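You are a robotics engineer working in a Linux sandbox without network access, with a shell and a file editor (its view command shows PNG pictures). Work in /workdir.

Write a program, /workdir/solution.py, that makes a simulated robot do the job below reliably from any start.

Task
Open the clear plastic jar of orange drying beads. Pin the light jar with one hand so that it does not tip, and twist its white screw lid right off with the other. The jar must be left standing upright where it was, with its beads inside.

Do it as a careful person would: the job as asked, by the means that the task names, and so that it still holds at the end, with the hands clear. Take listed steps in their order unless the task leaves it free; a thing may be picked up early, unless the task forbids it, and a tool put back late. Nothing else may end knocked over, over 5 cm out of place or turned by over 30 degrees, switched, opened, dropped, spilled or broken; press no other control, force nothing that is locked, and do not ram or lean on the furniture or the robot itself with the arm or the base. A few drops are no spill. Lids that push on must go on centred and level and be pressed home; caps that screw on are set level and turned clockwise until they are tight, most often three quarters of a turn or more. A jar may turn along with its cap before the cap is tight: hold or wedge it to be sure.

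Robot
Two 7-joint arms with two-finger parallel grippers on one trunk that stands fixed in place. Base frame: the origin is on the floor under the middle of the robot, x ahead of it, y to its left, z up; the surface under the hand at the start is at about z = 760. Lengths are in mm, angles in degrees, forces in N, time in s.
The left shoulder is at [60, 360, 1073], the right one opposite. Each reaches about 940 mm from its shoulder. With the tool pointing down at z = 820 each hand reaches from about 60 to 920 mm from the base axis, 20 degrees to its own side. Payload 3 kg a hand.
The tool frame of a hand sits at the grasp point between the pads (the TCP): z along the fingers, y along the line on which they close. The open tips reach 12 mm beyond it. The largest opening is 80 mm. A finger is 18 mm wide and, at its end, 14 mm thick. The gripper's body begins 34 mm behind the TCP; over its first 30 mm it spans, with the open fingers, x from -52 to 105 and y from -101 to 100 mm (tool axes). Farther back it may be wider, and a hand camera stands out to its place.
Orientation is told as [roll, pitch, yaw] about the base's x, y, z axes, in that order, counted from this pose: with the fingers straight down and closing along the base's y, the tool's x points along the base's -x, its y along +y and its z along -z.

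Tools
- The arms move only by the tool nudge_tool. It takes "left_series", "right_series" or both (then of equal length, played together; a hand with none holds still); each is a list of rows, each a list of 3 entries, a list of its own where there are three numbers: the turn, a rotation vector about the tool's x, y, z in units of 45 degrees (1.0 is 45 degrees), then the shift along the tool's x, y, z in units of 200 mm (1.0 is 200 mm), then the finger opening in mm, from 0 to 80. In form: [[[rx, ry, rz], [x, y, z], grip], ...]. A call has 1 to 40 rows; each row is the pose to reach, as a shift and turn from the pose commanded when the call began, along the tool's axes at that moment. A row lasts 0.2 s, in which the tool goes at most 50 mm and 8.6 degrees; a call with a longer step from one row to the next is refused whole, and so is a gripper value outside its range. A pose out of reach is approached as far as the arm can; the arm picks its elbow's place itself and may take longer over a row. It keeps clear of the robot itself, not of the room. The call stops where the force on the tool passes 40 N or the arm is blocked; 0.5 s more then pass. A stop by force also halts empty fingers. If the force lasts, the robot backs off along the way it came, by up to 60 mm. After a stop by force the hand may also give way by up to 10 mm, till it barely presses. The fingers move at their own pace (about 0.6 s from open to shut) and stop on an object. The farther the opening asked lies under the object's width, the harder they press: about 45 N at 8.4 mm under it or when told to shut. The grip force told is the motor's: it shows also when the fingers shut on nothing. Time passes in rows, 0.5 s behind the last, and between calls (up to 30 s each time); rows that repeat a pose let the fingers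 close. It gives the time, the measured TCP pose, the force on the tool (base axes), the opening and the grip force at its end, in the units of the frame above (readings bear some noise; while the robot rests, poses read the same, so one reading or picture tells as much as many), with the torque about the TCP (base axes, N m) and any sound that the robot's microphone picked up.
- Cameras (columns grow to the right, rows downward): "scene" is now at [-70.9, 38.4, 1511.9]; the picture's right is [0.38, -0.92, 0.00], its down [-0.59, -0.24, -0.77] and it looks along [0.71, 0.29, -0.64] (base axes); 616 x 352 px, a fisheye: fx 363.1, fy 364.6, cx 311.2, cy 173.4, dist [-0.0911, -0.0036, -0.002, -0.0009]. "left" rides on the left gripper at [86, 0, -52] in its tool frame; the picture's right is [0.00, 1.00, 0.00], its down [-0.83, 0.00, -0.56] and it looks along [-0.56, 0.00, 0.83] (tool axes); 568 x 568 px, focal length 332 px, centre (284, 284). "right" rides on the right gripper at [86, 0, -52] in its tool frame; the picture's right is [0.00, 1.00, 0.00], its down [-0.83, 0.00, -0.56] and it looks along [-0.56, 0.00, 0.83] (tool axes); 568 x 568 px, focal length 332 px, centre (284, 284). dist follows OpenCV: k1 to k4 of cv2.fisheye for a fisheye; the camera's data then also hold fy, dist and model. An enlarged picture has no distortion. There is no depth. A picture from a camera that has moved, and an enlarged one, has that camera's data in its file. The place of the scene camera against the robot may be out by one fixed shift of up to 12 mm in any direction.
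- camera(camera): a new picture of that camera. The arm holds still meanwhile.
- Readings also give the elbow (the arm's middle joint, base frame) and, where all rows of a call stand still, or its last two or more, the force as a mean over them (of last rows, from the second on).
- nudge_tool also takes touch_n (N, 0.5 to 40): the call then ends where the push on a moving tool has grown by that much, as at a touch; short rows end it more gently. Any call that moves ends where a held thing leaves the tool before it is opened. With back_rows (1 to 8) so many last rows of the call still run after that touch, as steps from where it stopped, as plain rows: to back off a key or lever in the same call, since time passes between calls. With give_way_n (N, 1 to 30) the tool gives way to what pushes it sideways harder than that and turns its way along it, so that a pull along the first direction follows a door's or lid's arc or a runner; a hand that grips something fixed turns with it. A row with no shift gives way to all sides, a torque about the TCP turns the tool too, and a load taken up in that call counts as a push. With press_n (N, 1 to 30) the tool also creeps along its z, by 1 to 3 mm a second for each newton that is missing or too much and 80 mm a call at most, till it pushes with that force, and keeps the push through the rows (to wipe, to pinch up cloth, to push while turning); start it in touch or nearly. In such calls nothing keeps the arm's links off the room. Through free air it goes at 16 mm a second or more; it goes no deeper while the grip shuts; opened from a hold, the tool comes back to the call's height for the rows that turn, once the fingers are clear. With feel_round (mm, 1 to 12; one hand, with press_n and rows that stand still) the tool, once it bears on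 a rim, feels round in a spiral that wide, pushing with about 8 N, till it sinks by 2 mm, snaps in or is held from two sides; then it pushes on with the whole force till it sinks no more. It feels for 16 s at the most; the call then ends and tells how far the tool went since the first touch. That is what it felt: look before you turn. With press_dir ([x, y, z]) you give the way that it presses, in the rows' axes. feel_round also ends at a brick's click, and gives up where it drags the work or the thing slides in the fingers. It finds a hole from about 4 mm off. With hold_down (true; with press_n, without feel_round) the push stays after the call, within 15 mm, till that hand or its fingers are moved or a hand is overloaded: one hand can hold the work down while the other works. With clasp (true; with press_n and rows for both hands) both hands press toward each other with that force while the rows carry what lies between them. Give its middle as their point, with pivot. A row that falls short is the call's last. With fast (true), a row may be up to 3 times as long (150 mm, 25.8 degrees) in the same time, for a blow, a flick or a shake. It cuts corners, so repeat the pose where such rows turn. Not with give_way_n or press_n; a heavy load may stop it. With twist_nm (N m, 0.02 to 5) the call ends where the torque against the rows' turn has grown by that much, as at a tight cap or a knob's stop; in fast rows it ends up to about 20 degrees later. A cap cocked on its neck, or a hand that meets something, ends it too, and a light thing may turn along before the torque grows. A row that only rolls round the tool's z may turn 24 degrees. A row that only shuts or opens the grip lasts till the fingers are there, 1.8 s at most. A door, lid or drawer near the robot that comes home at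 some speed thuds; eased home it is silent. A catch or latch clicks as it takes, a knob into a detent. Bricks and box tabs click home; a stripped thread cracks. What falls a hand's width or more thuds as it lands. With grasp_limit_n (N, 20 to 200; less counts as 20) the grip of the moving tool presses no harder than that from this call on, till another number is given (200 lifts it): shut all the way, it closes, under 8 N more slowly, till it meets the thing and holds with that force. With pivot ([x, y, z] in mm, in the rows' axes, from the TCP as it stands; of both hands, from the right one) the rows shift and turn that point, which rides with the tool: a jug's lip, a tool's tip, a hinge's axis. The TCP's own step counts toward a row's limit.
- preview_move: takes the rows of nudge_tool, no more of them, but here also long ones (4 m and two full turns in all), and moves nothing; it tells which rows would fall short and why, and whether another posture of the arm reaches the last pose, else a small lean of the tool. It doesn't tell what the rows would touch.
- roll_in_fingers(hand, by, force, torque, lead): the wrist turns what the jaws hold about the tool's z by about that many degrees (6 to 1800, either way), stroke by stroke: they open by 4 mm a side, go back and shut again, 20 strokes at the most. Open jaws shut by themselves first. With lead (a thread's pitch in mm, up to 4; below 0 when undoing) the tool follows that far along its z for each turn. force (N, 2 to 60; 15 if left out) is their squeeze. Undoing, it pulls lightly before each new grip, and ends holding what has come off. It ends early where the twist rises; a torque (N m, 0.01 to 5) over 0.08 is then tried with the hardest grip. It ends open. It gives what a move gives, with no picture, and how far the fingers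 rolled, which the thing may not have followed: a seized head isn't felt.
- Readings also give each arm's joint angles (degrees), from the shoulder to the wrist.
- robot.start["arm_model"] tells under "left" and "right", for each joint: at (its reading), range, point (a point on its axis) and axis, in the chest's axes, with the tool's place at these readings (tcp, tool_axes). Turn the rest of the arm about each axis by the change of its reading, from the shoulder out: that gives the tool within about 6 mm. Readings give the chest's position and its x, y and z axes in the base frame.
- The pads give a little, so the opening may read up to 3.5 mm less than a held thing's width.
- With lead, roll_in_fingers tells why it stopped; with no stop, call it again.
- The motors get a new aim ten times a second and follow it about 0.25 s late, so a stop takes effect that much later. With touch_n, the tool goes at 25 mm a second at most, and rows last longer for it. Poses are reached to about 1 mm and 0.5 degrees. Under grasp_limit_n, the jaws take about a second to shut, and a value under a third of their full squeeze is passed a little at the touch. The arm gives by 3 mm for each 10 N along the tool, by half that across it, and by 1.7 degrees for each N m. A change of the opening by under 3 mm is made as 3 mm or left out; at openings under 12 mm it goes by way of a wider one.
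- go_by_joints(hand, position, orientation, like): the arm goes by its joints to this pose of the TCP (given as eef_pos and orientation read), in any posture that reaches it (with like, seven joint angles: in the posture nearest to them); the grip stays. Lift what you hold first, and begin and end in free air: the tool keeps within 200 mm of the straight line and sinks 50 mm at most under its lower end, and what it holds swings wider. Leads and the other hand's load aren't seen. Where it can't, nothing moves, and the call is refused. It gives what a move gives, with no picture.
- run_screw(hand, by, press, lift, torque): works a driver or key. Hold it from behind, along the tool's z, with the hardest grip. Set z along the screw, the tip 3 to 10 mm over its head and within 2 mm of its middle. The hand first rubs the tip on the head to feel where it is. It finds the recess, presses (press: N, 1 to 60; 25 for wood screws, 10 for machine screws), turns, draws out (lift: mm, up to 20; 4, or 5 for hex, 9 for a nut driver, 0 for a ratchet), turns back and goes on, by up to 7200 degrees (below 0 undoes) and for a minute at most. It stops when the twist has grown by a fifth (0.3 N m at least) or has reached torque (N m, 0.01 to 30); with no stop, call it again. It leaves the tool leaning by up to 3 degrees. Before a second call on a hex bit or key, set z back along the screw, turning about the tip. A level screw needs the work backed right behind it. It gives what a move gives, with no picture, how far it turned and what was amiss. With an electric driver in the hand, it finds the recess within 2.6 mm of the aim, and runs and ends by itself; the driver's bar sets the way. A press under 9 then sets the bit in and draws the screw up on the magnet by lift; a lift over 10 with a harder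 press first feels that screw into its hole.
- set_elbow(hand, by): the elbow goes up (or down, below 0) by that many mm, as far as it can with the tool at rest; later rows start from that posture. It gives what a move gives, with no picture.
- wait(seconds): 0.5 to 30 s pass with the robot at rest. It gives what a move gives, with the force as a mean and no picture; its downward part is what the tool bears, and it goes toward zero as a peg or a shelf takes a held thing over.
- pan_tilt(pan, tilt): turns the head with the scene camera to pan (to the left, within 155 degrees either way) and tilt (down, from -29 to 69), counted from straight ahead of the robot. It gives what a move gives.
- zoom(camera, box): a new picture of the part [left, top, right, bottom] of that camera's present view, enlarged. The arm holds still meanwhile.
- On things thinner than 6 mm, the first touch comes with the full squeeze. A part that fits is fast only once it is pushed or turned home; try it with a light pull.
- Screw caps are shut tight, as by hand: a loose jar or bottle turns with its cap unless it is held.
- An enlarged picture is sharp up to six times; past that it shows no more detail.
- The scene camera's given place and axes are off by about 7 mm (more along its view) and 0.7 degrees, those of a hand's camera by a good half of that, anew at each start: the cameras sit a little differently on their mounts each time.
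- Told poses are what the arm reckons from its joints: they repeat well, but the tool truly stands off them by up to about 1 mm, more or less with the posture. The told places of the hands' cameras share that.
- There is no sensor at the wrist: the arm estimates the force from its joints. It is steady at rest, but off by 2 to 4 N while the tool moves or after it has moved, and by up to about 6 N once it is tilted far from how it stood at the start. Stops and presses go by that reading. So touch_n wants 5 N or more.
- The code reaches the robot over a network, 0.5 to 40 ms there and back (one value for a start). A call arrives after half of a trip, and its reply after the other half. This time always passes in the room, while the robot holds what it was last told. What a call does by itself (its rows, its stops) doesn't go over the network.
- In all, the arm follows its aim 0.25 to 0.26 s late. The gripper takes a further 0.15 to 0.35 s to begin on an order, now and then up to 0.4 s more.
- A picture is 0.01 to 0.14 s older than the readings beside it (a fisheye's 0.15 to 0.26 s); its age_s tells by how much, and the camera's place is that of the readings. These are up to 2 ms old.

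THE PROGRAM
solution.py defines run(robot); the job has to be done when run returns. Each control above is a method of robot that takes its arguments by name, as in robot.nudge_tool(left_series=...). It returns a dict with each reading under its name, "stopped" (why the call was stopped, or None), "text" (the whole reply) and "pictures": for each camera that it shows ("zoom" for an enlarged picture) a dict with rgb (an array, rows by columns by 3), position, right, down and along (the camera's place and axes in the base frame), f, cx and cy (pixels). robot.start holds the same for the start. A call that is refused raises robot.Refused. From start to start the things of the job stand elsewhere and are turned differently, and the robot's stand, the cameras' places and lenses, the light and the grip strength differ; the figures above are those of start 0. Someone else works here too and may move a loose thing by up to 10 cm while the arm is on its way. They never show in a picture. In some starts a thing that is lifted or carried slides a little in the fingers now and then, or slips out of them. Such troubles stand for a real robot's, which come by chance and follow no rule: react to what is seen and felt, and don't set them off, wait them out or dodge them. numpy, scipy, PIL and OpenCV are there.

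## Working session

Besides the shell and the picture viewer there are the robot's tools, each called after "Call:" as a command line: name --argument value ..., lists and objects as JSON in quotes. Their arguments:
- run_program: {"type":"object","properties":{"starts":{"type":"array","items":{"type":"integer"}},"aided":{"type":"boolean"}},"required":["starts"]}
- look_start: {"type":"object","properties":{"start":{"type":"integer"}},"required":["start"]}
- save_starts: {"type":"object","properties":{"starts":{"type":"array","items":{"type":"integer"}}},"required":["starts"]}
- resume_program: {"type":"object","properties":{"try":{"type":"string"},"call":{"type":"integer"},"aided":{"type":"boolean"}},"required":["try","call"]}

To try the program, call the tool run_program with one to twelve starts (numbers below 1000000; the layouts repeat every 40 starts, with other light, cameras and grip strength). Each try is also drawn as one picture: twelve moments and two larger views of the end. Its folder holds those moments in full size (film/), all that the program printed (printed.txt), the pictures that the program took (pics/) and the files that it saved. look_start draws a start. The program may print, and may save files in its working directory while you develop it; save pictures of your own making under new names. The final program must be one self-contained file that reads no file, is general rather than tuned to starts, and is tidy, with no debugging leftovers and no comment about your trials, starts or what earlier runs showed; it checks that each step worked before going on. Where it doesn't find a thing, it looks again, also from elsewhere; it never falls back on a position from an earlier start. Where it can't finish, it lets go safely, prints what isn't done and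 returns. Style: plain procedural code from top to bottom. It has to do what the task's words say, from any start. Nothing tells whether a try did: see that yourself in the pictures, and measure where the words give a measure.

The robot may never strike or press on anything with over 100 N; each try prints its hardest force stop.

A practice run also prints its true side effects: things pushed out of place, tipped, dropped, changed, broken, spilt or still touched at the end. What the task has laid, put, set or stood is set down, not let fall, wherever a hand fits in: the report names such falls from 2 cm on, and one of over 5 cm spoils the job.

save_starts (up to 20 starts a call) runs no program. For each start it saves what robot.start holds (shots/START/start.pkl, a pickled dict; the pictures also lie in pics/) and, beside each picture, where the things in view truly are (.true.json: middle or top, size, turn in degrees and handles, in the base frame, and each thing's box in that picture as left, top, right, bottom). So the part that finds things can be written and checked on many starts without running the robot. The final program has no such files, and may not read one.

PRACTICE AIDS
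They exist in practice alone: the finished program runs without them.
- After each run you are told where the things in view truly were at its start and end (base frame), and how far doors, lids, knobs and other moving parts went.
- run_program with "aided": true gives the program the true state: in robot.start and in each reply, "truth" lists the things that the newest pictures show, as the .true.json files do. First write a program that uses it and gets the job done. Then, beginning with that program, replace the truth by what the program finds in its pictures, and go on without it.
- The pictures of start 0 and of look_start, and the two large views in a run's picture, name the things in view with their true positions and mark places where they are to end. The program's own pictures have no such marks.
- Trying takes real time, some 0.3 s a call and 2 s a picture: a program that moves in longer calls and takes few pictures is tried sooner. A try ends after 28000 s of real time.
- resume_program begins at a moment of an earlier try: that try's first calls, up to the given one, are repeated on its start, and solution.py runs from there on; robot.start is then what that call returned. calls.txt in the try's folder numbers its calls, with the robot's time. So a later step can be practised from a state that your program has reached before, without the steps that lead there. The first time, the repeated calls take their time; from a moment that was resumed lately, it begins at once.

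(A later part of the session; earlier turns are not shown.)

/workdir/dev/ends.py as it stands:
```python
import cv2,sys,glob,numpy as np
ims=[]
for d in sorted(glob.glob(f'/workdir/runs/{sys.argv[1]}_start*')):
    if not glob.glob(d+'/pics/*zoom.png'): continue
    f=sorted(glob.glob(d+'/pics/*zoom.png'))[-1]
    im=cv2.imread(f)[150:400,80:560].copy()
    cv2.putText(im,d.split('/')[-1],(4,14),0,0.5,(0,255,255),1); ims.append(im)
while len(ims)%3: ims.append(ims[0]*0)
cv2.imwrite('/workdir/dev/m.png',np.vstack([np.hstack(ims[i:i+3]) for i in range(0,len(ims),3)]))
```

Call:
run_program --starts '[81,2011]'

```text
start 81: the program ran to its end; ended at 149 s after 87 calls; force stops 0; side effects: none; picture: runs/034_start81/film.png
truly, at the start (base frame, mm): desiccant jar middle [810.0, -58.0, 814.0], turned -40.0 degrees; lid middle [810.0, -58.0, 864.0], turned -40.0 degrees
truly, at the end (base frame, mm): desiccant jar middle [811.0, -62.0, 814.0], turned -38.0 degrees
truly, parts that move: left hot end fan turns from 0 (shut) to 360 (open) degrees: 0 at the start, 0 to 0 on the way, 0 at the end; left print head slides from 0 (shut) to 290 (open) mm: 0 at the start, 0 to 0 on the way, 0 at the end; white feed release lever turns from 0 (shut) to 18 (open) degrees: -0 at the start, -0 to -0 on the way, -0 at the end; white feed tension screw turns from -1440 (shut) to 1080 (open) degrees: 0 at the start, 0 to 0 on the way, 0 at the end; printer start button slides from 0 (shut) to 2 (open) mm: -0 at the start, -0 to -0 on the way, -0 at the end; menu knob turns from 0 (shut) to 280 (open) degrees: 0 at the start, 0 to 0 on the way, 0 at the end; front left levelling wheel turns from -1080 (shut) to 1080 (open) degrees: 0 at the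 start, 0 to 0 on the way, 0 at the end; light bar switch turns from -13 (shut) to 13 (open) degrees: 13 at the start, 13 to 13 on the way, 13 at the end
Letting go: INJECTED drop.
Done: the open jar stands where it was, and its lid lies on the bench.

start 2011: the program ran to its end; ended at 157 s after 88 calls; force stops 0; side effects: none; picture: runs/034_start2011/film.png
truly, at the start (base frame, mm): desiccant jar middle [749.0, 252.0, 814.0], turned 166.0 degrees; lid middle [749.0, 252.0, 864.0], turned 166.0 degrees; printed bracket middle [845.0, 90.0, 778.0], turned -66.0 degrees; left hot end fan middle [926.0, -200.0, 970.0], turned to 0.0 degrees (shut 0.0, open 360.0); test cube middle [860.0, 160.0, 770.0], turned -56.0 degrees
truly, at the end (base frame, mm): desiccant jar middle [748.0, 254.0, 814.0], turned 167.0 degrees
truly, parts that move: left hot end fan turns from 0 (shut) to 360 (open) degrees: 0 at the start, 0 to 0 on the way, 0 at the end; dryer dial turns from 0 (shut) to 120 (open) degrees: 0 at the start, 0 to 0 on the way, 0 at the end; dryer start key slides from 0 (shut) to 2 (open) mm: -0 at the start, -0 to -0 on the way, -0 at the end; spool scale tare button slides from 0 (shut) to 2 (open) mm: -0 at the start, -0 to -0 on the way, -0 at the end; dryer lid turns from 0 (shut) to 128 (open) degrees: -0 at the start, -0 to -0 on the way, -0 at the end; printer start button slides from 0 (shut) to 2 (open) mm: -0 at the start, -0 to -0 on the way, -0 at the end; menu knob turns from 0 (shut) to 280 (open) degrees: 0 at the start, 0 to 0 on the way, 0 at the end; left print head slides from 0 (shut) to 290 (open) mm: 0 at the start, 0 to 0 on the way, 0 at the end
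Letting go: INJECTED drop.
Done: the open jar stands where it was, and its lid lies on the bench.
```

```bash
cd /workdir; cp dev/v4.py solution.py; grep -nE "FAULT|once\(|INJECT|open\(|truth" solution.py; python3 - <<'EOF'
import ast,re
s=open('/workdir/solution.py').read(); t=ast.parse(s)
names=[n.name for n in t.body if isinstance(n,(ast.FunctionDef,ast.ClassDef))]+[x.id for n in t.body if isinstance(n,ast.Assign) for tg in n.targets for x in ast.walk(tg) if isinstance(x,ast.Name)]
print('unused:',[n for n in names if len(re.findall(r'\b'+n+r'\b',s))<2], len(s.splitlines()),'lines')
EOF
sed -n '/^def set_grip/,/^# -* pictures/p' solution.py; md5sum solution.py
```

```text
unused: ['run'] 607 lines
def set_grip(robot, hand, grip, **options):
    glide(robot, hand, pose_of(hand), pose_of(hand), grip, dwell=2, **options)


def opening(hand):
    return readings[hand + "_grip_width"]


def is_loaded(hand):
    return opening(hand) > 5 and readings[hand + "_finger_force"] > 8


def holds(hand, radius):
    return is_loaded(hand) and abs(opening(hand) - (2 * radius - 1)) < 3.5


def release(robot, hand):
    """Ease the grip before opening wide, so that a light thing stays where it stands."""
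    if is_loaded(hand):
        set_grip(robot, hand, min(opening(hand) + 3.5, OPEN))
    if opening(hand) < OPEN - 2:
        set_grip(robot, hand, OPEN)


def set_down(robot, hand):
    """Lower what the hand holds till it touches, at most to the bench. Return whether it touched."""
    position, axes = pose_of(hand)
    lowest = min(position[2], HOLD_Z - 1 if is_level(hand) else TABLE_Z + 6)
    return bool(glide(robot, hand, (position, axes), (np.append(position[:2], lowest), axes), SHUT, step=2, touch_n=6))


def withdraw(robot, hand):
    """Open the hand, draw it back and up, and park it. Fingers that have shut on nothing open once they are clear."""
    if is_parked(hand):
        return
    grip = OPEN if opening(hand) > 5 else SHUT
    if grip == OPEN:
        release(robot, hand)
    if pose_of(hand)[0][2] < LID_TOP + 40:
        move_by(robot, hand, 35 * UP - 60 * pose_of(hand)[1][:, 2], grip, step=15)
    if pose_of(hand)[0][2] < CLEAR_Z:
        move_by(robot, hand, (CLEAR_Z - pose_of(hand)[0][2]) * UP, grip)
    release(robot, hand)
    if is_level(hand):
        swing_to(robot, hand, parked_pose(hand), PARKED_POSTURE)
    else:
        move(robot, hand, parked_pose(hand), OPEN)


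def let_go(robot):
    """Set down whatever is held and park both hands, the one at the lid first."""
    for hand in sorted(SIDE, key=is_level):
        try:
            if is_loaded(hand):
                set_down(robot, hand)
            withdraw(robot, hand)
        except (Trouble, robot.Refused) as trouble:
            print(f"The {hand} hand could not be parked: {trouble}.")


# ---------------------------------------------------------------- pictures
66962b75fe575ceef54e6f656216fb03  solution.py
```

Call:
run_program --starts '[400000,400003,400005,400006,400008,400013,400014,400015,400016,400017,400022,400025]'

```text
start 400000: the program ran to its end; ended at 109 s after 59 calls; force stops 0; side effects: none; picture: runs/035_start400000/film.png
truly, at the start (base frame, mm): desiccant jar middle [585.0, 2.0, 814.0], turned -20.0 degrees; lid middle [585.0, 2.0, 864.0], turned -20.0 degrees; printer start button middle [929.0, -250.0, 869.0], slid to -0.0 (shut 0.0, open 2.0); menu knob middle [929.0, -250.0, 865.0], turned to 0.0 degrees (shut 0.0, open 280.0); left print head middle [970.0, -200.0, 980.0], slid to 0.0 (shut 0.0, open 290.0); front left levelling wheel middle [940.0, -313.0, 875.0], turned to 0.0 degrees (shut -1080.0, open 1080.0); dryer start key middle [852.0, 307.0, 793.0], slid to -0.0 (shut 0.0, open 2.0)
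truly, at the end (base frame, mm): desiccant jar middle [584.0, 2.0, 814.0], turned -20.0 degrees; lid middle [623.0, -118.0, 767.0], turned -100.0 degrees
truly, parts that move: printer start button slides from 0 (shut) to 2 (open) mm: -0 at the start, -0 to -0 on the way, -0 at the end; menu knob turns from 0 (shut) to 280 (open) degrees: 0 at the start, 0 to 0 on the way, 0 at the end; left print head slides from 0 (shut) to 290 (open) mm: 0 at the start, 0 to 0 on the way, 0 at the end; front left levelling wheel turns from -1080 (shut) to 1080 (open) degrees: 0 at the start, 0 to 0 on the way, 0 at the end; dryer start key slides from 0 (shut) to 2 (open) mm: -0 at the start, -0 to -0 on the way, -0 at the end; dryer dial turns from 0 (shut) to 120 (open) degrees: 0 at the start, 0 to 0 on the way, 0 at the end; left hot end fan turns from 0 (shut) to 360 (open) degrees: 0 at the start, 0 to 0 on the way, 0 at the end; light bar switch turns from -13 (shut) to 13 (open) degrees: 13 at the start, 13 to 13 on the way, 13 at the end
Done: the open jar stands where it was, and its lid lies on the bench.

start 400003: the program ran to its end; ended at 107 s after 58 calls; force stops 0; side effects: none; picture: runs/035_start400003/film.png
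truly, at the start (base frame, mm): desiccant jar middle [616.0, 15.0, 814.0], turned 104.0 degrees; lid middle [616.0, 15.0, 864.0], turned 104.0 degrees; dryer start key middle [852.0, 257.0, 793.0], slid to -0.0 (shut 0.0, open 2.0); dryer dial middle [847.0, 309.0, 793.0], turned to 0.0 degrees (shut 0.0, open 120.0)
truly, at the end (base frame, mm): desiccant jar middle [616.0, 15.0, 814.0], turned 103.0 degrees; lid middle [616.0, -105.0, 767.0], turned 21.0 degrees
truly, parts that move: dryer start key slides from 0 (shut) to 2 (open) mm: -0 at the start, -0 to -0 on the way, -0 at the end; dryer dial turns from 0 (shut) to 120 (open) degrees: 0 at the start, 0 to 0 on the way, 0 at the end; spool scale tare button slides from 0 (shut) to 2 (open) mm: -0 at the start, -0 to -0 on the way, -0 at the end; left hot end fan turns from 0 (shut) to 360 (open) degrees: 0 at the start, 0 to 0 on the way, 0 at the end; light bar switch turns from -13 (shut) to 13 (open) degrees: 13 at the start, 13 to 13 on the way, 13 at the end; white feed tension screw turns from -1440 (shut) to 1080 (open) degrees: 0 at the start, 0 to 0 on the way, 0 at the end; left print head slides from 0 (shut) to 290 (open) mm: 0 at the start, 0 to 0 on the way, 0 at the end; white feed release lever turns from 0 (shut) to 18 (open) degrees: -0 at the start, -0 to -0 on the way, -0 at the end
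Done: the open jar stands where it was, and its lid lies on the bench.

start 400005: the program ran to its end; ended at 105 s after 58 calls; force stops 0; side effects: none; picture: runs/035_start400005/film.png
truly, at the start (base frame, mm): desiccant jar middle [654.0, 177.0, 814.0], turned 34.0 degrees; lid middle [654.0, 177.0, 864.0], turned 34.0 degrees
truly, at the end (base frame, mm): desiccant jar middle [654.0, 177.0, 814.0], turned 34.0 degrees; lid middle [654.0, 296.0, 767.0], turned -68.0 degrees
truly, parts that move: left hot end fan turns from 0 (shut) to 360 (open) degrees: 0 at the start, 0 to 0 on the way, 0 at the end; white feed tension screw turns from -1440 (shut) to 1080 (open) degrees: 0 at the start, 0 to 0 on the way, 0 at the end; white feed release lever turns from 0 (shut) to 18 (open) degrees: -0 at the start, -0 to -0 on the way, -0 at the end; left print head slides from 0 (shut) to 290 (open) mm: 0 at the start, 0 to 0 on the way, 0 at the end; dryer start key slides from 0 (shut) to 2 (open) mm: -0 at the start, -0 to -0 on the way, -0 at the end; printer start button slides from 0 (shut) to 2 (open) mm: -0 at the start, -0 to -0 on the way, -0 at the end; menu knob turns from 0 (shut) to 280 (open) degrees: 0 at the start, 0 to 0 on the way, 0 at the end; dryer dial turns from 0 (shut) to 120 (open) degrees: 0 at the start, 0 to 0 on the way, 0 at the end
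Done: the open jar stands where it was, and its lid lies on the bench.

start 400006: the program ran to its end; ended at 126 s after 72 calls; force stops 0; side effects: none; picture: runs/035_start400006/film.png
truly, at the start (base frame, mm): desiccant jar middle [800.0, 3.0, 814.0], turned 56.0 degrees; dryer start key middle [852.0, 307.0, 793.0], slid to -0.0 (shut 0.0, open 2.0); dryer dial middle [847.0, 359.0, 793.0], turned to 0.0 degrees (shut 0.0, open 120.0); test cube middle [860.0, 208.0, 770.0], turned -39.0 degrees; test cube middle [860.0, 160.0, 770.0], turned -56.0 degrees; spool scale tare button middle [844.0, 480.0, 779.0], slid to -0.0 (shut 0.0, open 2.0); lid middle [800.0, 3.0, 864.0], turned 56.0 degrees; printed bracket middle [845.0, 90.0, 778.0], turned -66.0 degrees; dryer lid middle [1002.0, 340.0, 949.0], turned to -0.0 degrees (shut 0.0, open 128.0); filament dryer middle [991.0, 340.0, 821.0], turned -90.0 degrees; failed print middle [925.0, 210.0, 767.0], turned -90.0 degrees; left hot end fan middle [926.0, -200.0, 970.0], turned to 0.0 degrees (shut 0.0, open 360.0)
truly, at the end (base frame, mm): desiccant jar middle [800.0, 4.0, 814.0], turned 56.0 degrees; lid middle [671.0, 133.0, 767.0], turned -27.0 degrees
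truly, parts that move: dryer start key slides from 0 (shut) to 2 (open) mm: -0 at the start, -0 to -0 on the way, -0 at the end; dryer dial turns from 0 (shut) to 120 (open) degrees: 0 at the start, 0 to 0 on the way, 0 at the end; spool scale tare button slides from 0 (shut) to 2 (open) mm: -0 at the start, -0 to -0 on the way, -0 at the end; dryer lid turns from 0 (shut) to 128 (open) degrees: -0 at the start, -0 to -0 on the way, -0 at the end; left hot end fan turns from 0 (shut) to 360 (open) degrees: 0 at the start, 0 to 0 on the way, 0 at the end; white feed tension screw turns from -1440 (shut) to 1080 (open) degrees: 0 at the start, 0 to 0 on the way, 0 at the end; white feed release lever turns from 0 (shut) to 18 (open) degrees: -0 at the start, -0 to -0 on the way, -0 at the end; left print head slides from 0 (shut) to 290 (open) mm: 0 at the start, 0 to 0 on the way, 0 at the end
Done: the open jar stands where it was, and its lid lies on the bench.

start 400008: the program ran to its end; ended at 105 s after 58 calls; force stops 0; side effects: none; picture: runs/035_start400008/film.png
truly, at the start (base frame, mm): desiccant jar middle [635.0, 16.0, 814.0], turned 98.0 degrees; lid middle [635.0, 16.0, 864.0], turned 98.0 degrees
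truly, at the end (base frame, mm): desiccant jar middle [635.0, 16.0, 814.0], turned 98.0 degrees
truly, parts that move: dryer start key slides from 0 (shut) to 2 (open) mm: -0 at the start, -0 to -0 on the way, -0 at the end; dryer dial turns from 0 (shut) to 120 (open) degrees: 0 at the start, 0 to 0 on the way, 0 at the end; left hot end fan turns from 0 (shut) to 360 (open) degrees: 0 at the start, 0 to 0 on the way, 0 at the end; white feed tension screw turns from -1440 (shut) to 1080 (open) degrees: 0 at the start, 0 to 0 on the way, 0 at the end; left print head slides from 0 (shut) to 290 (open) mm: 0 at the start, 0 to 0 on the way, 0 at the end; white feed release lever turns from 0 (shut) to 18 (open) degrees: -0 at the start, -0 to -0 on the way, -0 at the end; printer start button slides from 0 (shut) to 2 (open) mm: -0 at the start, -0 to -0 on the way, -0 at the end; menu knob turns from 0 (shut) to 280 (open) degrees: 0 at the start, 0 to 0 on the way, 0 at the end
Done: the open jar stands where it was, and its lid lies on the bench.

start 400013: the program ran to its end; ended at 105 s after 58 calls; force stops 0; side effects: none; picture: runs/035_start400013/film.png
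truly, at the start (base frame, mm): desiccant jar middle [698.0, -22.0, 814.0], turned -164.0 degrees; lid middle [698.0, -22.0, 864.0], turned -164.0 degrees; left hot end fan middle [976.0, -250.0, 970.0], turned to 0.0 degrees (shut 0.0, open 360.0); left print head middle [1020.0, -250.0, 980.0], slid to 0.0 (shut 0.0, open 290.0); printer start button middle [979.0, -300.0, 869.0], slid to -0.0 (shut 0.0, open 2.0); menu knob middle [979.0, -300.0, 865.0], turned to 0.0 degrees (shut 0.0, open 280.0); dryer start key middle [902.0, 257.0, 793.0], slid to -0.0 (shut 0.0, open 2.0)
truly, at the end (base frame, mm): desiccant jar middle [697.0, -22.0, 814.0], turned -163.0 degrees
truly, parts that move: left hot end fan turns from 0 (shut) to 360 (open) degrees: 0 at the start, 0 to 0 on the way, 0 at the end; left print head slides from 0 (shut) to 290 (open) mm: 0 at the start, 0 to 0 on the way, 0 at the end; printer start button slides from 0 (shut) to 2 (open) mm: -0 at the start, -0 to -0 on the way, -0 at the end; menu knob turns from 0 (shut) to 280 (open) degrees: 0 at the start, 0 to 0 on the way, 0 at the end; dryer start key slides from 0 (shut) to 2 (open) mm: -0 at the start, -0 to -0 on the way, -0 at the end; white feed tension screw turns from -1440 (shut) to 1080 (open) degrees: 0 at the start, 0 to 0 on the way, 0 at the end; white feed release lever turns from 0 (shut) to 18 (open) degrees: -0 at the start, -0 to -0 on the way, -0 at the end; light bar switch turns from -13 (shut) to 13 (open) degrees: 13 at the start, 13 to 13 on the way, 13 at the end
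Done: the open jar stands where it was, and its lid lies on the bench.

start 400014: the program ran to its end; ended at 106 s after 59 calls; force stops 0; side effects: none; picture: runs/035_start400014/film.png
truly, at the start (base frame, mm): desiccant jar middle [665.0, 21.0, 814.0], turned -100.0 degrees; lid middle [665.0, 21.0, 864.0], turned -100.0 degrees; printer start button middle [929.0, -300.0, 869.0], slid to -0.0 (shut 0.0, open 2.0); menu knob middle [929.0, -300.0, 865.0], turned to 0.0 degrees (shut 0.0, open 280.0); dryer dial middle [847.0, 309.0, 793.0], turned to 0.0 degrees (shut 0.0, open 120.0); dryer start key middle [852.0, 257.0, 793.0], slid to -0.0 (shut 0.0, open 2.0); left print head middle [970.0, -250.0, 980.0], slid to 0.0 (shut 0.0, open 290.0); front left levelling wheel middle [940.0, -363.0, 875.0], turned to 0.0 degrees (shut -1080.0, open 1080.0); spool scale tare button middle [844.0, 430.0, 779.0], slid to -0.0 (shut 0.0, open 2.0); light bar switch middle [942.0, -282.0, 803.0], turned to 13.0 degrees (shut -13.0, open 13.0)
truly, at the end (base frame, mm): desiccant jar middle [665.0, 21.0, 814.0], turned -100.0 degrees
truly, parts that move: printer start button slides from 0 (shut) to 2 (open) mm: -0 at the start, -0 to -0 on the way, -0 at the end; menu knob turns from 0 (shut) to 280 (open) degrees: 0 at the start, 0 to 0 on the way, 0 at the end; dryer dial turns from 0 (shut) to 120 (open) degrees: 0 at the start, 0 to 0 on the way, 0 at the end; dryer start key slides from 0 (shut) to 2 (open) mm: -0 at the start, -0 to -0 on the way, -0 at the end; left print head slides from 0 (shut) to 290 (open) mm: 0 at the start, 0 to 0 on the way, 0 at the end; front left levelling wheel turns from -1080 (shut) to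 1080 (open) degrees: 0 at the start, 0 to 0 on the way, 0 at the end; spool scale tare button slides from 0 (shut) to 2 (open) mm: -0 at the start, -0 to -0 on the way, -0 at the end; light bar switch turns from -13 (shut) to 13 (open) degrees: 13 at the start, 13 to 13 on the way, 13 at the end
Done: the open jar stands where it was, and its lid lies on the bench.

start 400015: the program ran to its end; ended at 108 s after 58 calls; force stops 0; side effects: none; picture: runs/035_start400015/film.png
truly, at the start (base frame, mm): desiccant jar middle [700.0, 43.0, 814.0], turned 139.0 degrees; lid middle [700.0, 43.0, 864.0], turned 139.0 degrees; left hot end fan middle [926.0, -250.0, 970.0], turned to 0.0 degrees (shut 0.0, open 360.0); left print head middle [970.0, -250.0, 980.0], slid to 0.0 (shut 0.0, open 290.0); printer start button middle [929.0, -300.0, 869.0], slid to -0.0 (shut 0.0, open 2.0); menu knob middle [929.0, -300.0, 865.0], turned to 0.0 degrees (shut 0.0, open 280.0); front left levelling wheel middle [940.0, -363.0, 875.0], turned to 0.0 degrees (shut -1080.0, open 1080.0); dryer dial middle [847.0, 309.0, 793.0], turned to 0.0 degrees (shut 0.0, open 120.0); light bar switch middle [942.0, -282.0, 803.0], turned to 13.0 degrees (shut -13.0, open 13.0)
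truly, at the end (base frame, mm): desiccant jar middle [698.0, 44.0, 814.0], turned 138.0 degrees
truly, parts that move: left hot end fan turns from 0 (shut) to 360 (open) degrees: 0 at the start, 0 to 0 on the way, 0 at the end; left print head slides from 0 (shut) to 290 (open) mm: 0 at the start, 0 to 0 on the way, 0 at the end; printer start button slides from 0 (shut) to 2 (open) mm: -0 at the start, -0 to -0 on the way, -0 at the end; menu knob turns from 0 (shut) to 280 (open) degrees: 0 at the start, 0 to 0 on the way, 0 at the end; front left levelling wheel turns from -1080 (shut) to 1080 (open) degrees: 0 at the start, 0 to 0 on the way, 0 at the end; dryer dial turns from 0 (shut) to 120 (open) degrees: 0 at the start, 0 to 0 on the way, 0 at the end; light bar switch turns from -13 (shut) to 13 (open) degrees: 13 at the start, 13 to 13 on the way, 13 at the end; dryer start key slides from 0 (shut) to 2 (open) mm: -0 at the start, -0 to -0 on the way, -0 at the end
Done: the open jar stands where it was, and its lid lies on the bench.

start 400016: the program ran to its end; ended at 106 s after 58 calls; force stops 0; side effects: none; picture: runs/035_start400016/film.png
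truly, at the start (base frame, mm): desiccant jar middle [597.0, -162.0, 814.0], turned 106.0 degrees; lid middle [597.0, -162.0, 864.0], turned 106.0 degrees; dryer start key middle [802.0, 207.0, 793.0], slid to -0.0 (shut 0.0, open 2.0); test cube middle [810.0, 108.0, 770.0], turned -39.0 degrees; test cube middle [810.0, 60.0, 770.0], turned -56.0 degrees; printed bracket middle [795.0, -10.0, 778.0], turned -66.0 degrees; dryer dial middle [797.0, 259.0, 793.0], turned to 0.0 degrees (shut 0.0, open 120.0); left hot end fan middle [876.0, -300.0, 970.0], turned to 0.0 degrees (shut 0.0, open 360.0); white filament middle [914.0, -383.0, 1228.0]; front left levelling wheel middle [890.0, -413.0, 875.0], turned to 0.0 degrees (shut -1080.0, open 1080.0); printer start button middle [879.0, -350.0, 869.0], slid to -0.0 (shut 0.0, open 2.0); menu knob middle [879.0, -350.0, 865.0], turned to 0.0 degrees (shut 0.0, open 280.0); dryer lid middle [952.0, 240.0, 949.0], turned to -0.0 degrees (shut 0.0, open 128.0); left print head middle [921.0, -300.0, 980.0], slid to 0.0 (shut 0.0, open 290.0); failed print middle [875.0, 110.0, 767.0], turned -90.0 degrees; front right levelling wheel middle [890.0, -585.0, 875.0], turned to 0.0 degrees (shut -1080.0, open 1080.0)
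truly, at the end (base frame, mm): desiccant jar middle [597.0, -162.0, 814.0], turned 107.0 degrees; left hot end fan middle [876.0, -300.0, 970.0], turned to 0.0 degrees (shut 0.0, open 360.0); spool scale tare button middle [794.0, 380.0, 779.0], slid to -0.0 (shut 0.0, open 2.0); dryer dial middle [797.0, 259.0, 793.0], turned to 0.0 degrees (shut 0.0, open 120.0)
truly, parts that move: dryer start key slides from 0 (shut) to 2 (open) mm: -0 at the start, -0 to -0 on the way, -0 at the end; dryer dial turns from 0 (shut) to 120 (open) degrees: 0 at the start, 0 to 0 on the way, 0 at the end; left hot end fan turns from 0 (shut) to 360 (open) degrees: 0 at the start, 0 to 0 on the way, 0 at the end; front left levelling wheel turns from -1080 (shut) to 1080 (open) degrees: 0 at the start, 0 to 0 on the way, 0 at the end; printer start button slides from 0 (shut) to 2 (open) mm: -0 at the start, -0 to -0 on the way, -0 at the end; menu knob turns from 0 (shut) to 280 (open) degrees: 0 at the start, 0 to 0 on the way, 0 at the end; dryer lid turns from 0 (shut) to 128 (open) degrees: -0 at the start, -0 to -0 on the way, -0 at the end; left print head slides from 0 (shut) to 290 (open) mm: 0 at the start, 0 to 0 on the way, 0 at the end
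Done: the open jar stands where it was, and its lid lies on the bench.

start 400017: the program ran to its end; ended at 104 s after 58 calls; force stops 0; side effects: none; picture: runs/035_start400017/film.png
truly, at the start (base frame, mm): desiccant jar middle [741.0, -130.0, 814.0], turned 102.0 degrees; lid middle [741.0, -130.0, 864.0], turned 102.0 degrees; left hot end fan middle [876.0, -200.0, 970.0], turned to 0.0 degrees (shut 0.0, open 360.0); white filament middle [914.0, -283.0, 1228.0]; right hot end fan middle [877.0, -599.0, 968.0], turned to -0.0 degrees (shut 0.0, open 360.0); black filament middle [913.0, -517.0, 1225.0]; front left levelling wheel middle [890.0, -313.0, 875.0], turned to 0.0 degrees (shut -1080.0, open 1080.0); front right levelling wheel middle [890.0, -485.0, 875.0], turned to 0.0 degrees (shut -1080.0, open 1080.0); printed bracket middle [795.0, 90.0, 778.0], turned -66.0 degrees; printer start button middle [879.0, -250.0, 869.0], slid to -0.0 (shut 0.0, open 2.0); menu knob middle [879.0, -250.0, 865.0], turned to 0.0 degrees (shut 0.0, open 280.0); left print head middle [921.0, -200.0, 980.0], slid to 0.0 (shut 0.0, open 290.0); test cube middle [810.0, 160.0, 770.0], turned -56.0 degrees; right print head middle [920.0, -598.0, 978.0], slid to 0.0 (shut 0.0, open 290.0); left head cable middle [971.0, -249.0, 1041.0]; test cube middle [810.0, 208.0, 770.0], turned -39.0 degrees
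truly, at the end (base frame, mm): desiccant jar middle [741.0, -131.0, 814.0], turned 102.0 degrees; lid middle [720.0, -250.0, 767.0], turned 20.0 degrees; dryer dial middle [797.0, 359.0, 793.0], turned to 0.0 degrees (shut 0.0, open 120.0); dryer start key middle [802.0, 307.0, 793.0], slid to -0.0 (shut 0.0, open 2.0); spool scale tare button middle [794.0, 480.0, 779.0], slid to -0.0 (shut 0.0, open 2.0)
truly, parts that move: left hot end fan turns from 0 (shut) to 360 (open) degrees: 0 at the start, 0 to 0 on the way, 0 at the end; right hot end fan turns from 0 (shut) to 360 (open) degrees: -0 at the start, -0 to -0 on the way, -0 at the end; front left levelling wheel turns from -1080 (shut) to 1080 (open) degrees: 0 at the start, 0 to 0 on the way, 0 at the end; front right levelling wheel turns from -1080 (shut) to 1080 (open) degrees: 0 at the start, 0 to 0 on the way, 0 at the end; printer start button slides from 0 (shut) to 2 (open) mm: -0 at the start, -0 to -0 on the way, -0 at the end; menu knob turns from 0 (shut) to 280 (open) degrees: 0 at the start, 0 to 0 on the way, 0 at the end; left print head slides from 0 (shut) to 290 (open) mm: 0 at the start, 0 to 0 on the way, 0 at the end; right print head slides from 0 (shut) to 290 (open) mm: 0 at the start, 0 to 0 on the way, 0 at the end
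Done: the open jar stands where it was, and its lid lies on the bench.

start 400022: the program ran to its end; ended at 105 s after 59 calls; force stops 0; side effects: none; picture: runs/035_start400022/film.png
truly, at the start (base frame, mm): desiccant jar middle [578.0, 21.0, 814.0], turned 80.0 degrees; lid middle [578.0, 21.0, 864.0], turned 80.0 degrees; dryer start key middle [802.0, 257.0, 793.0], slid to -0.0 (shut 0.0, open 2.0); dryer dial middle [797.0, 309.0, 793.0], turned to 0.0 degrees (shut 0.0, open 120.0); test cube middle [810.0, 158.0, 770.0], turned -39.0 degrees; test cube middle [810.0, 110.0, 770.0], turned -56.0 degrees; dryer lid middle [952.0, 290.0, 949.0], turned to -0.0 degrees (shut 0.0, open 128.0); spool scale tare button middle [794.0, 430.0, 779.0], slid to -0.0 (shut 0.0, open 2.0); printed bracket middle [795.0, 40.0, 778.0], turned -66.0 degrees; filament dryer middle [941.0, 290.0, 821.0], turned -90.0 degrees; failed print middle [875.0, 160.0, 767.0], turned -90.0 degrees; left hot end fan middle [876.0, -250.0, 970.0], turned to 0.0 degrees (shut 0.0, open 360.0); failed print middle [890.0, 95.0, 767.0], turned -90.0 degrees; left print head middle [920.0, -250.0, 980.0], slid to 0.0 (shut 0.0, open 290.0); printer start button middle [879.0, -300.0, 869.0], slid to -0.0 (shut 0.0, open 2.0); spool scale middle [880.0, 485.0, 769.0], turned -90.0 degrees
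truly, at the end (base frame, mm): desiccant jar middle [578.0, 21.0, 814.0], turned 80.0 degrees; lid middle [577.0, -101.0, 767.0], turned -2.0 degrees; spool scale tare button middle [794.0, 430.0, 779.0], slid to -0.0 (shut 0.0, open 2.0); dryer dial middle [797.0, 309.0, 793.0], turned to 0.0 degrees (shut 0.0, open 120.0); left hot end fan middle [876.0, -250.0, 970.0], turned to 0.0 degrees (shut 0.0, open 360.0)
truly, parts that move: dryer start key slides from 0 (shut) to 2 (open) mm: -0 at the start, -0 to -0 on the way, -0 at the end; dryer dial turns from 0 (shut) to 120 (open) degrees: 0 at the start, 0 to 0 on the way, 0 at the end; dryer lid turns from 0 (shut) to 128 (open) degrees: -0 at the start, -0 to -0 on the way, -0 at the end; spool scale tare button slides from 0 (shut) to 2 (open) mm: -0 at the start, -0 to -0 on the way, -0 at the end; left hot end fan turns from 0 (shut) to 360 (open) degrees: 0 at the start, 0 to 0 on the way, 0 at the end; left print head slides from 0 (shut) to 290 (open) mm: 0 at the start, 0 to 0 on the way, 0 at the end; printer start button slides from 0 (shut) to 2 (open) mm: -0 at the start, -0 to -0 on the way, -0 at the end; menu knob turns from 0 (shut) to 280 (open) degrees: 0 at the start, 0 to 0 on the way, 0 at the end
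Done: the open jar stands where it was, and its lid lies on the bench.

start 400025: the program ran to its end; ended at 128 s after 72 calls; force stops 0; side effects: none; picture: runs/035_start400025/film.png
truly, at the start (base frame, mm): desiccant jar middle [772.0, -196.0, 814.0], turned -30.0 degrees; lid middle [772.0, -196.0, 864.0], turned -30.0 degrees; printed bracket middle [845.0, 40.0, 778.0], turned -66.0 degrees
truly, at the end (base frame, mm): desiccant jar middle [772.0, -195.0, 814.0], turned -29.0 degrees
truly, parts that move: left hot end fan turns from 0 (shut) to 360 (open) degrees: 0 at the start, 0 to 0 on the way, 0 at the end; printer start button slides from 0 (shut) to 2 (open) mm: -0 at the start, -0 to -0 on the way, -0 at the end; menu knob turns from 0 (shut) to 280 (open) degrees: 0 at the start, 0 to 0 on the way, 0 at the end; left print head slides from 0 (shut) to 290 (open) mm: 0 at the start, 0 to 0 on the way, 0 at the end; front left levelling wheel turns from -1080 (shut) to 1080 (open) degrees: 0 at the start, 0 to 0 on the way, 0 at the end; white feed release lever turns from 0 (shut) to 18 (open) degrees: -0 at the start, -0 to -0 on the way, -0 at the end; white feed tension screw turns from -1440 (shut) to 1080 (open) degrees: 0 at the start, 0 to 0 on the way, 0 at the end; light bar switch turns from -13 (shut) to 13 (open) degrees: 13 at the start, 13 to 13 on the way, 13 at the end
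Done: the open jar stands where it was, and its lid lies on the bench.
```

```bash
cd /workdir; python3 dev/ends.py 035
```

```text
(no output)
```

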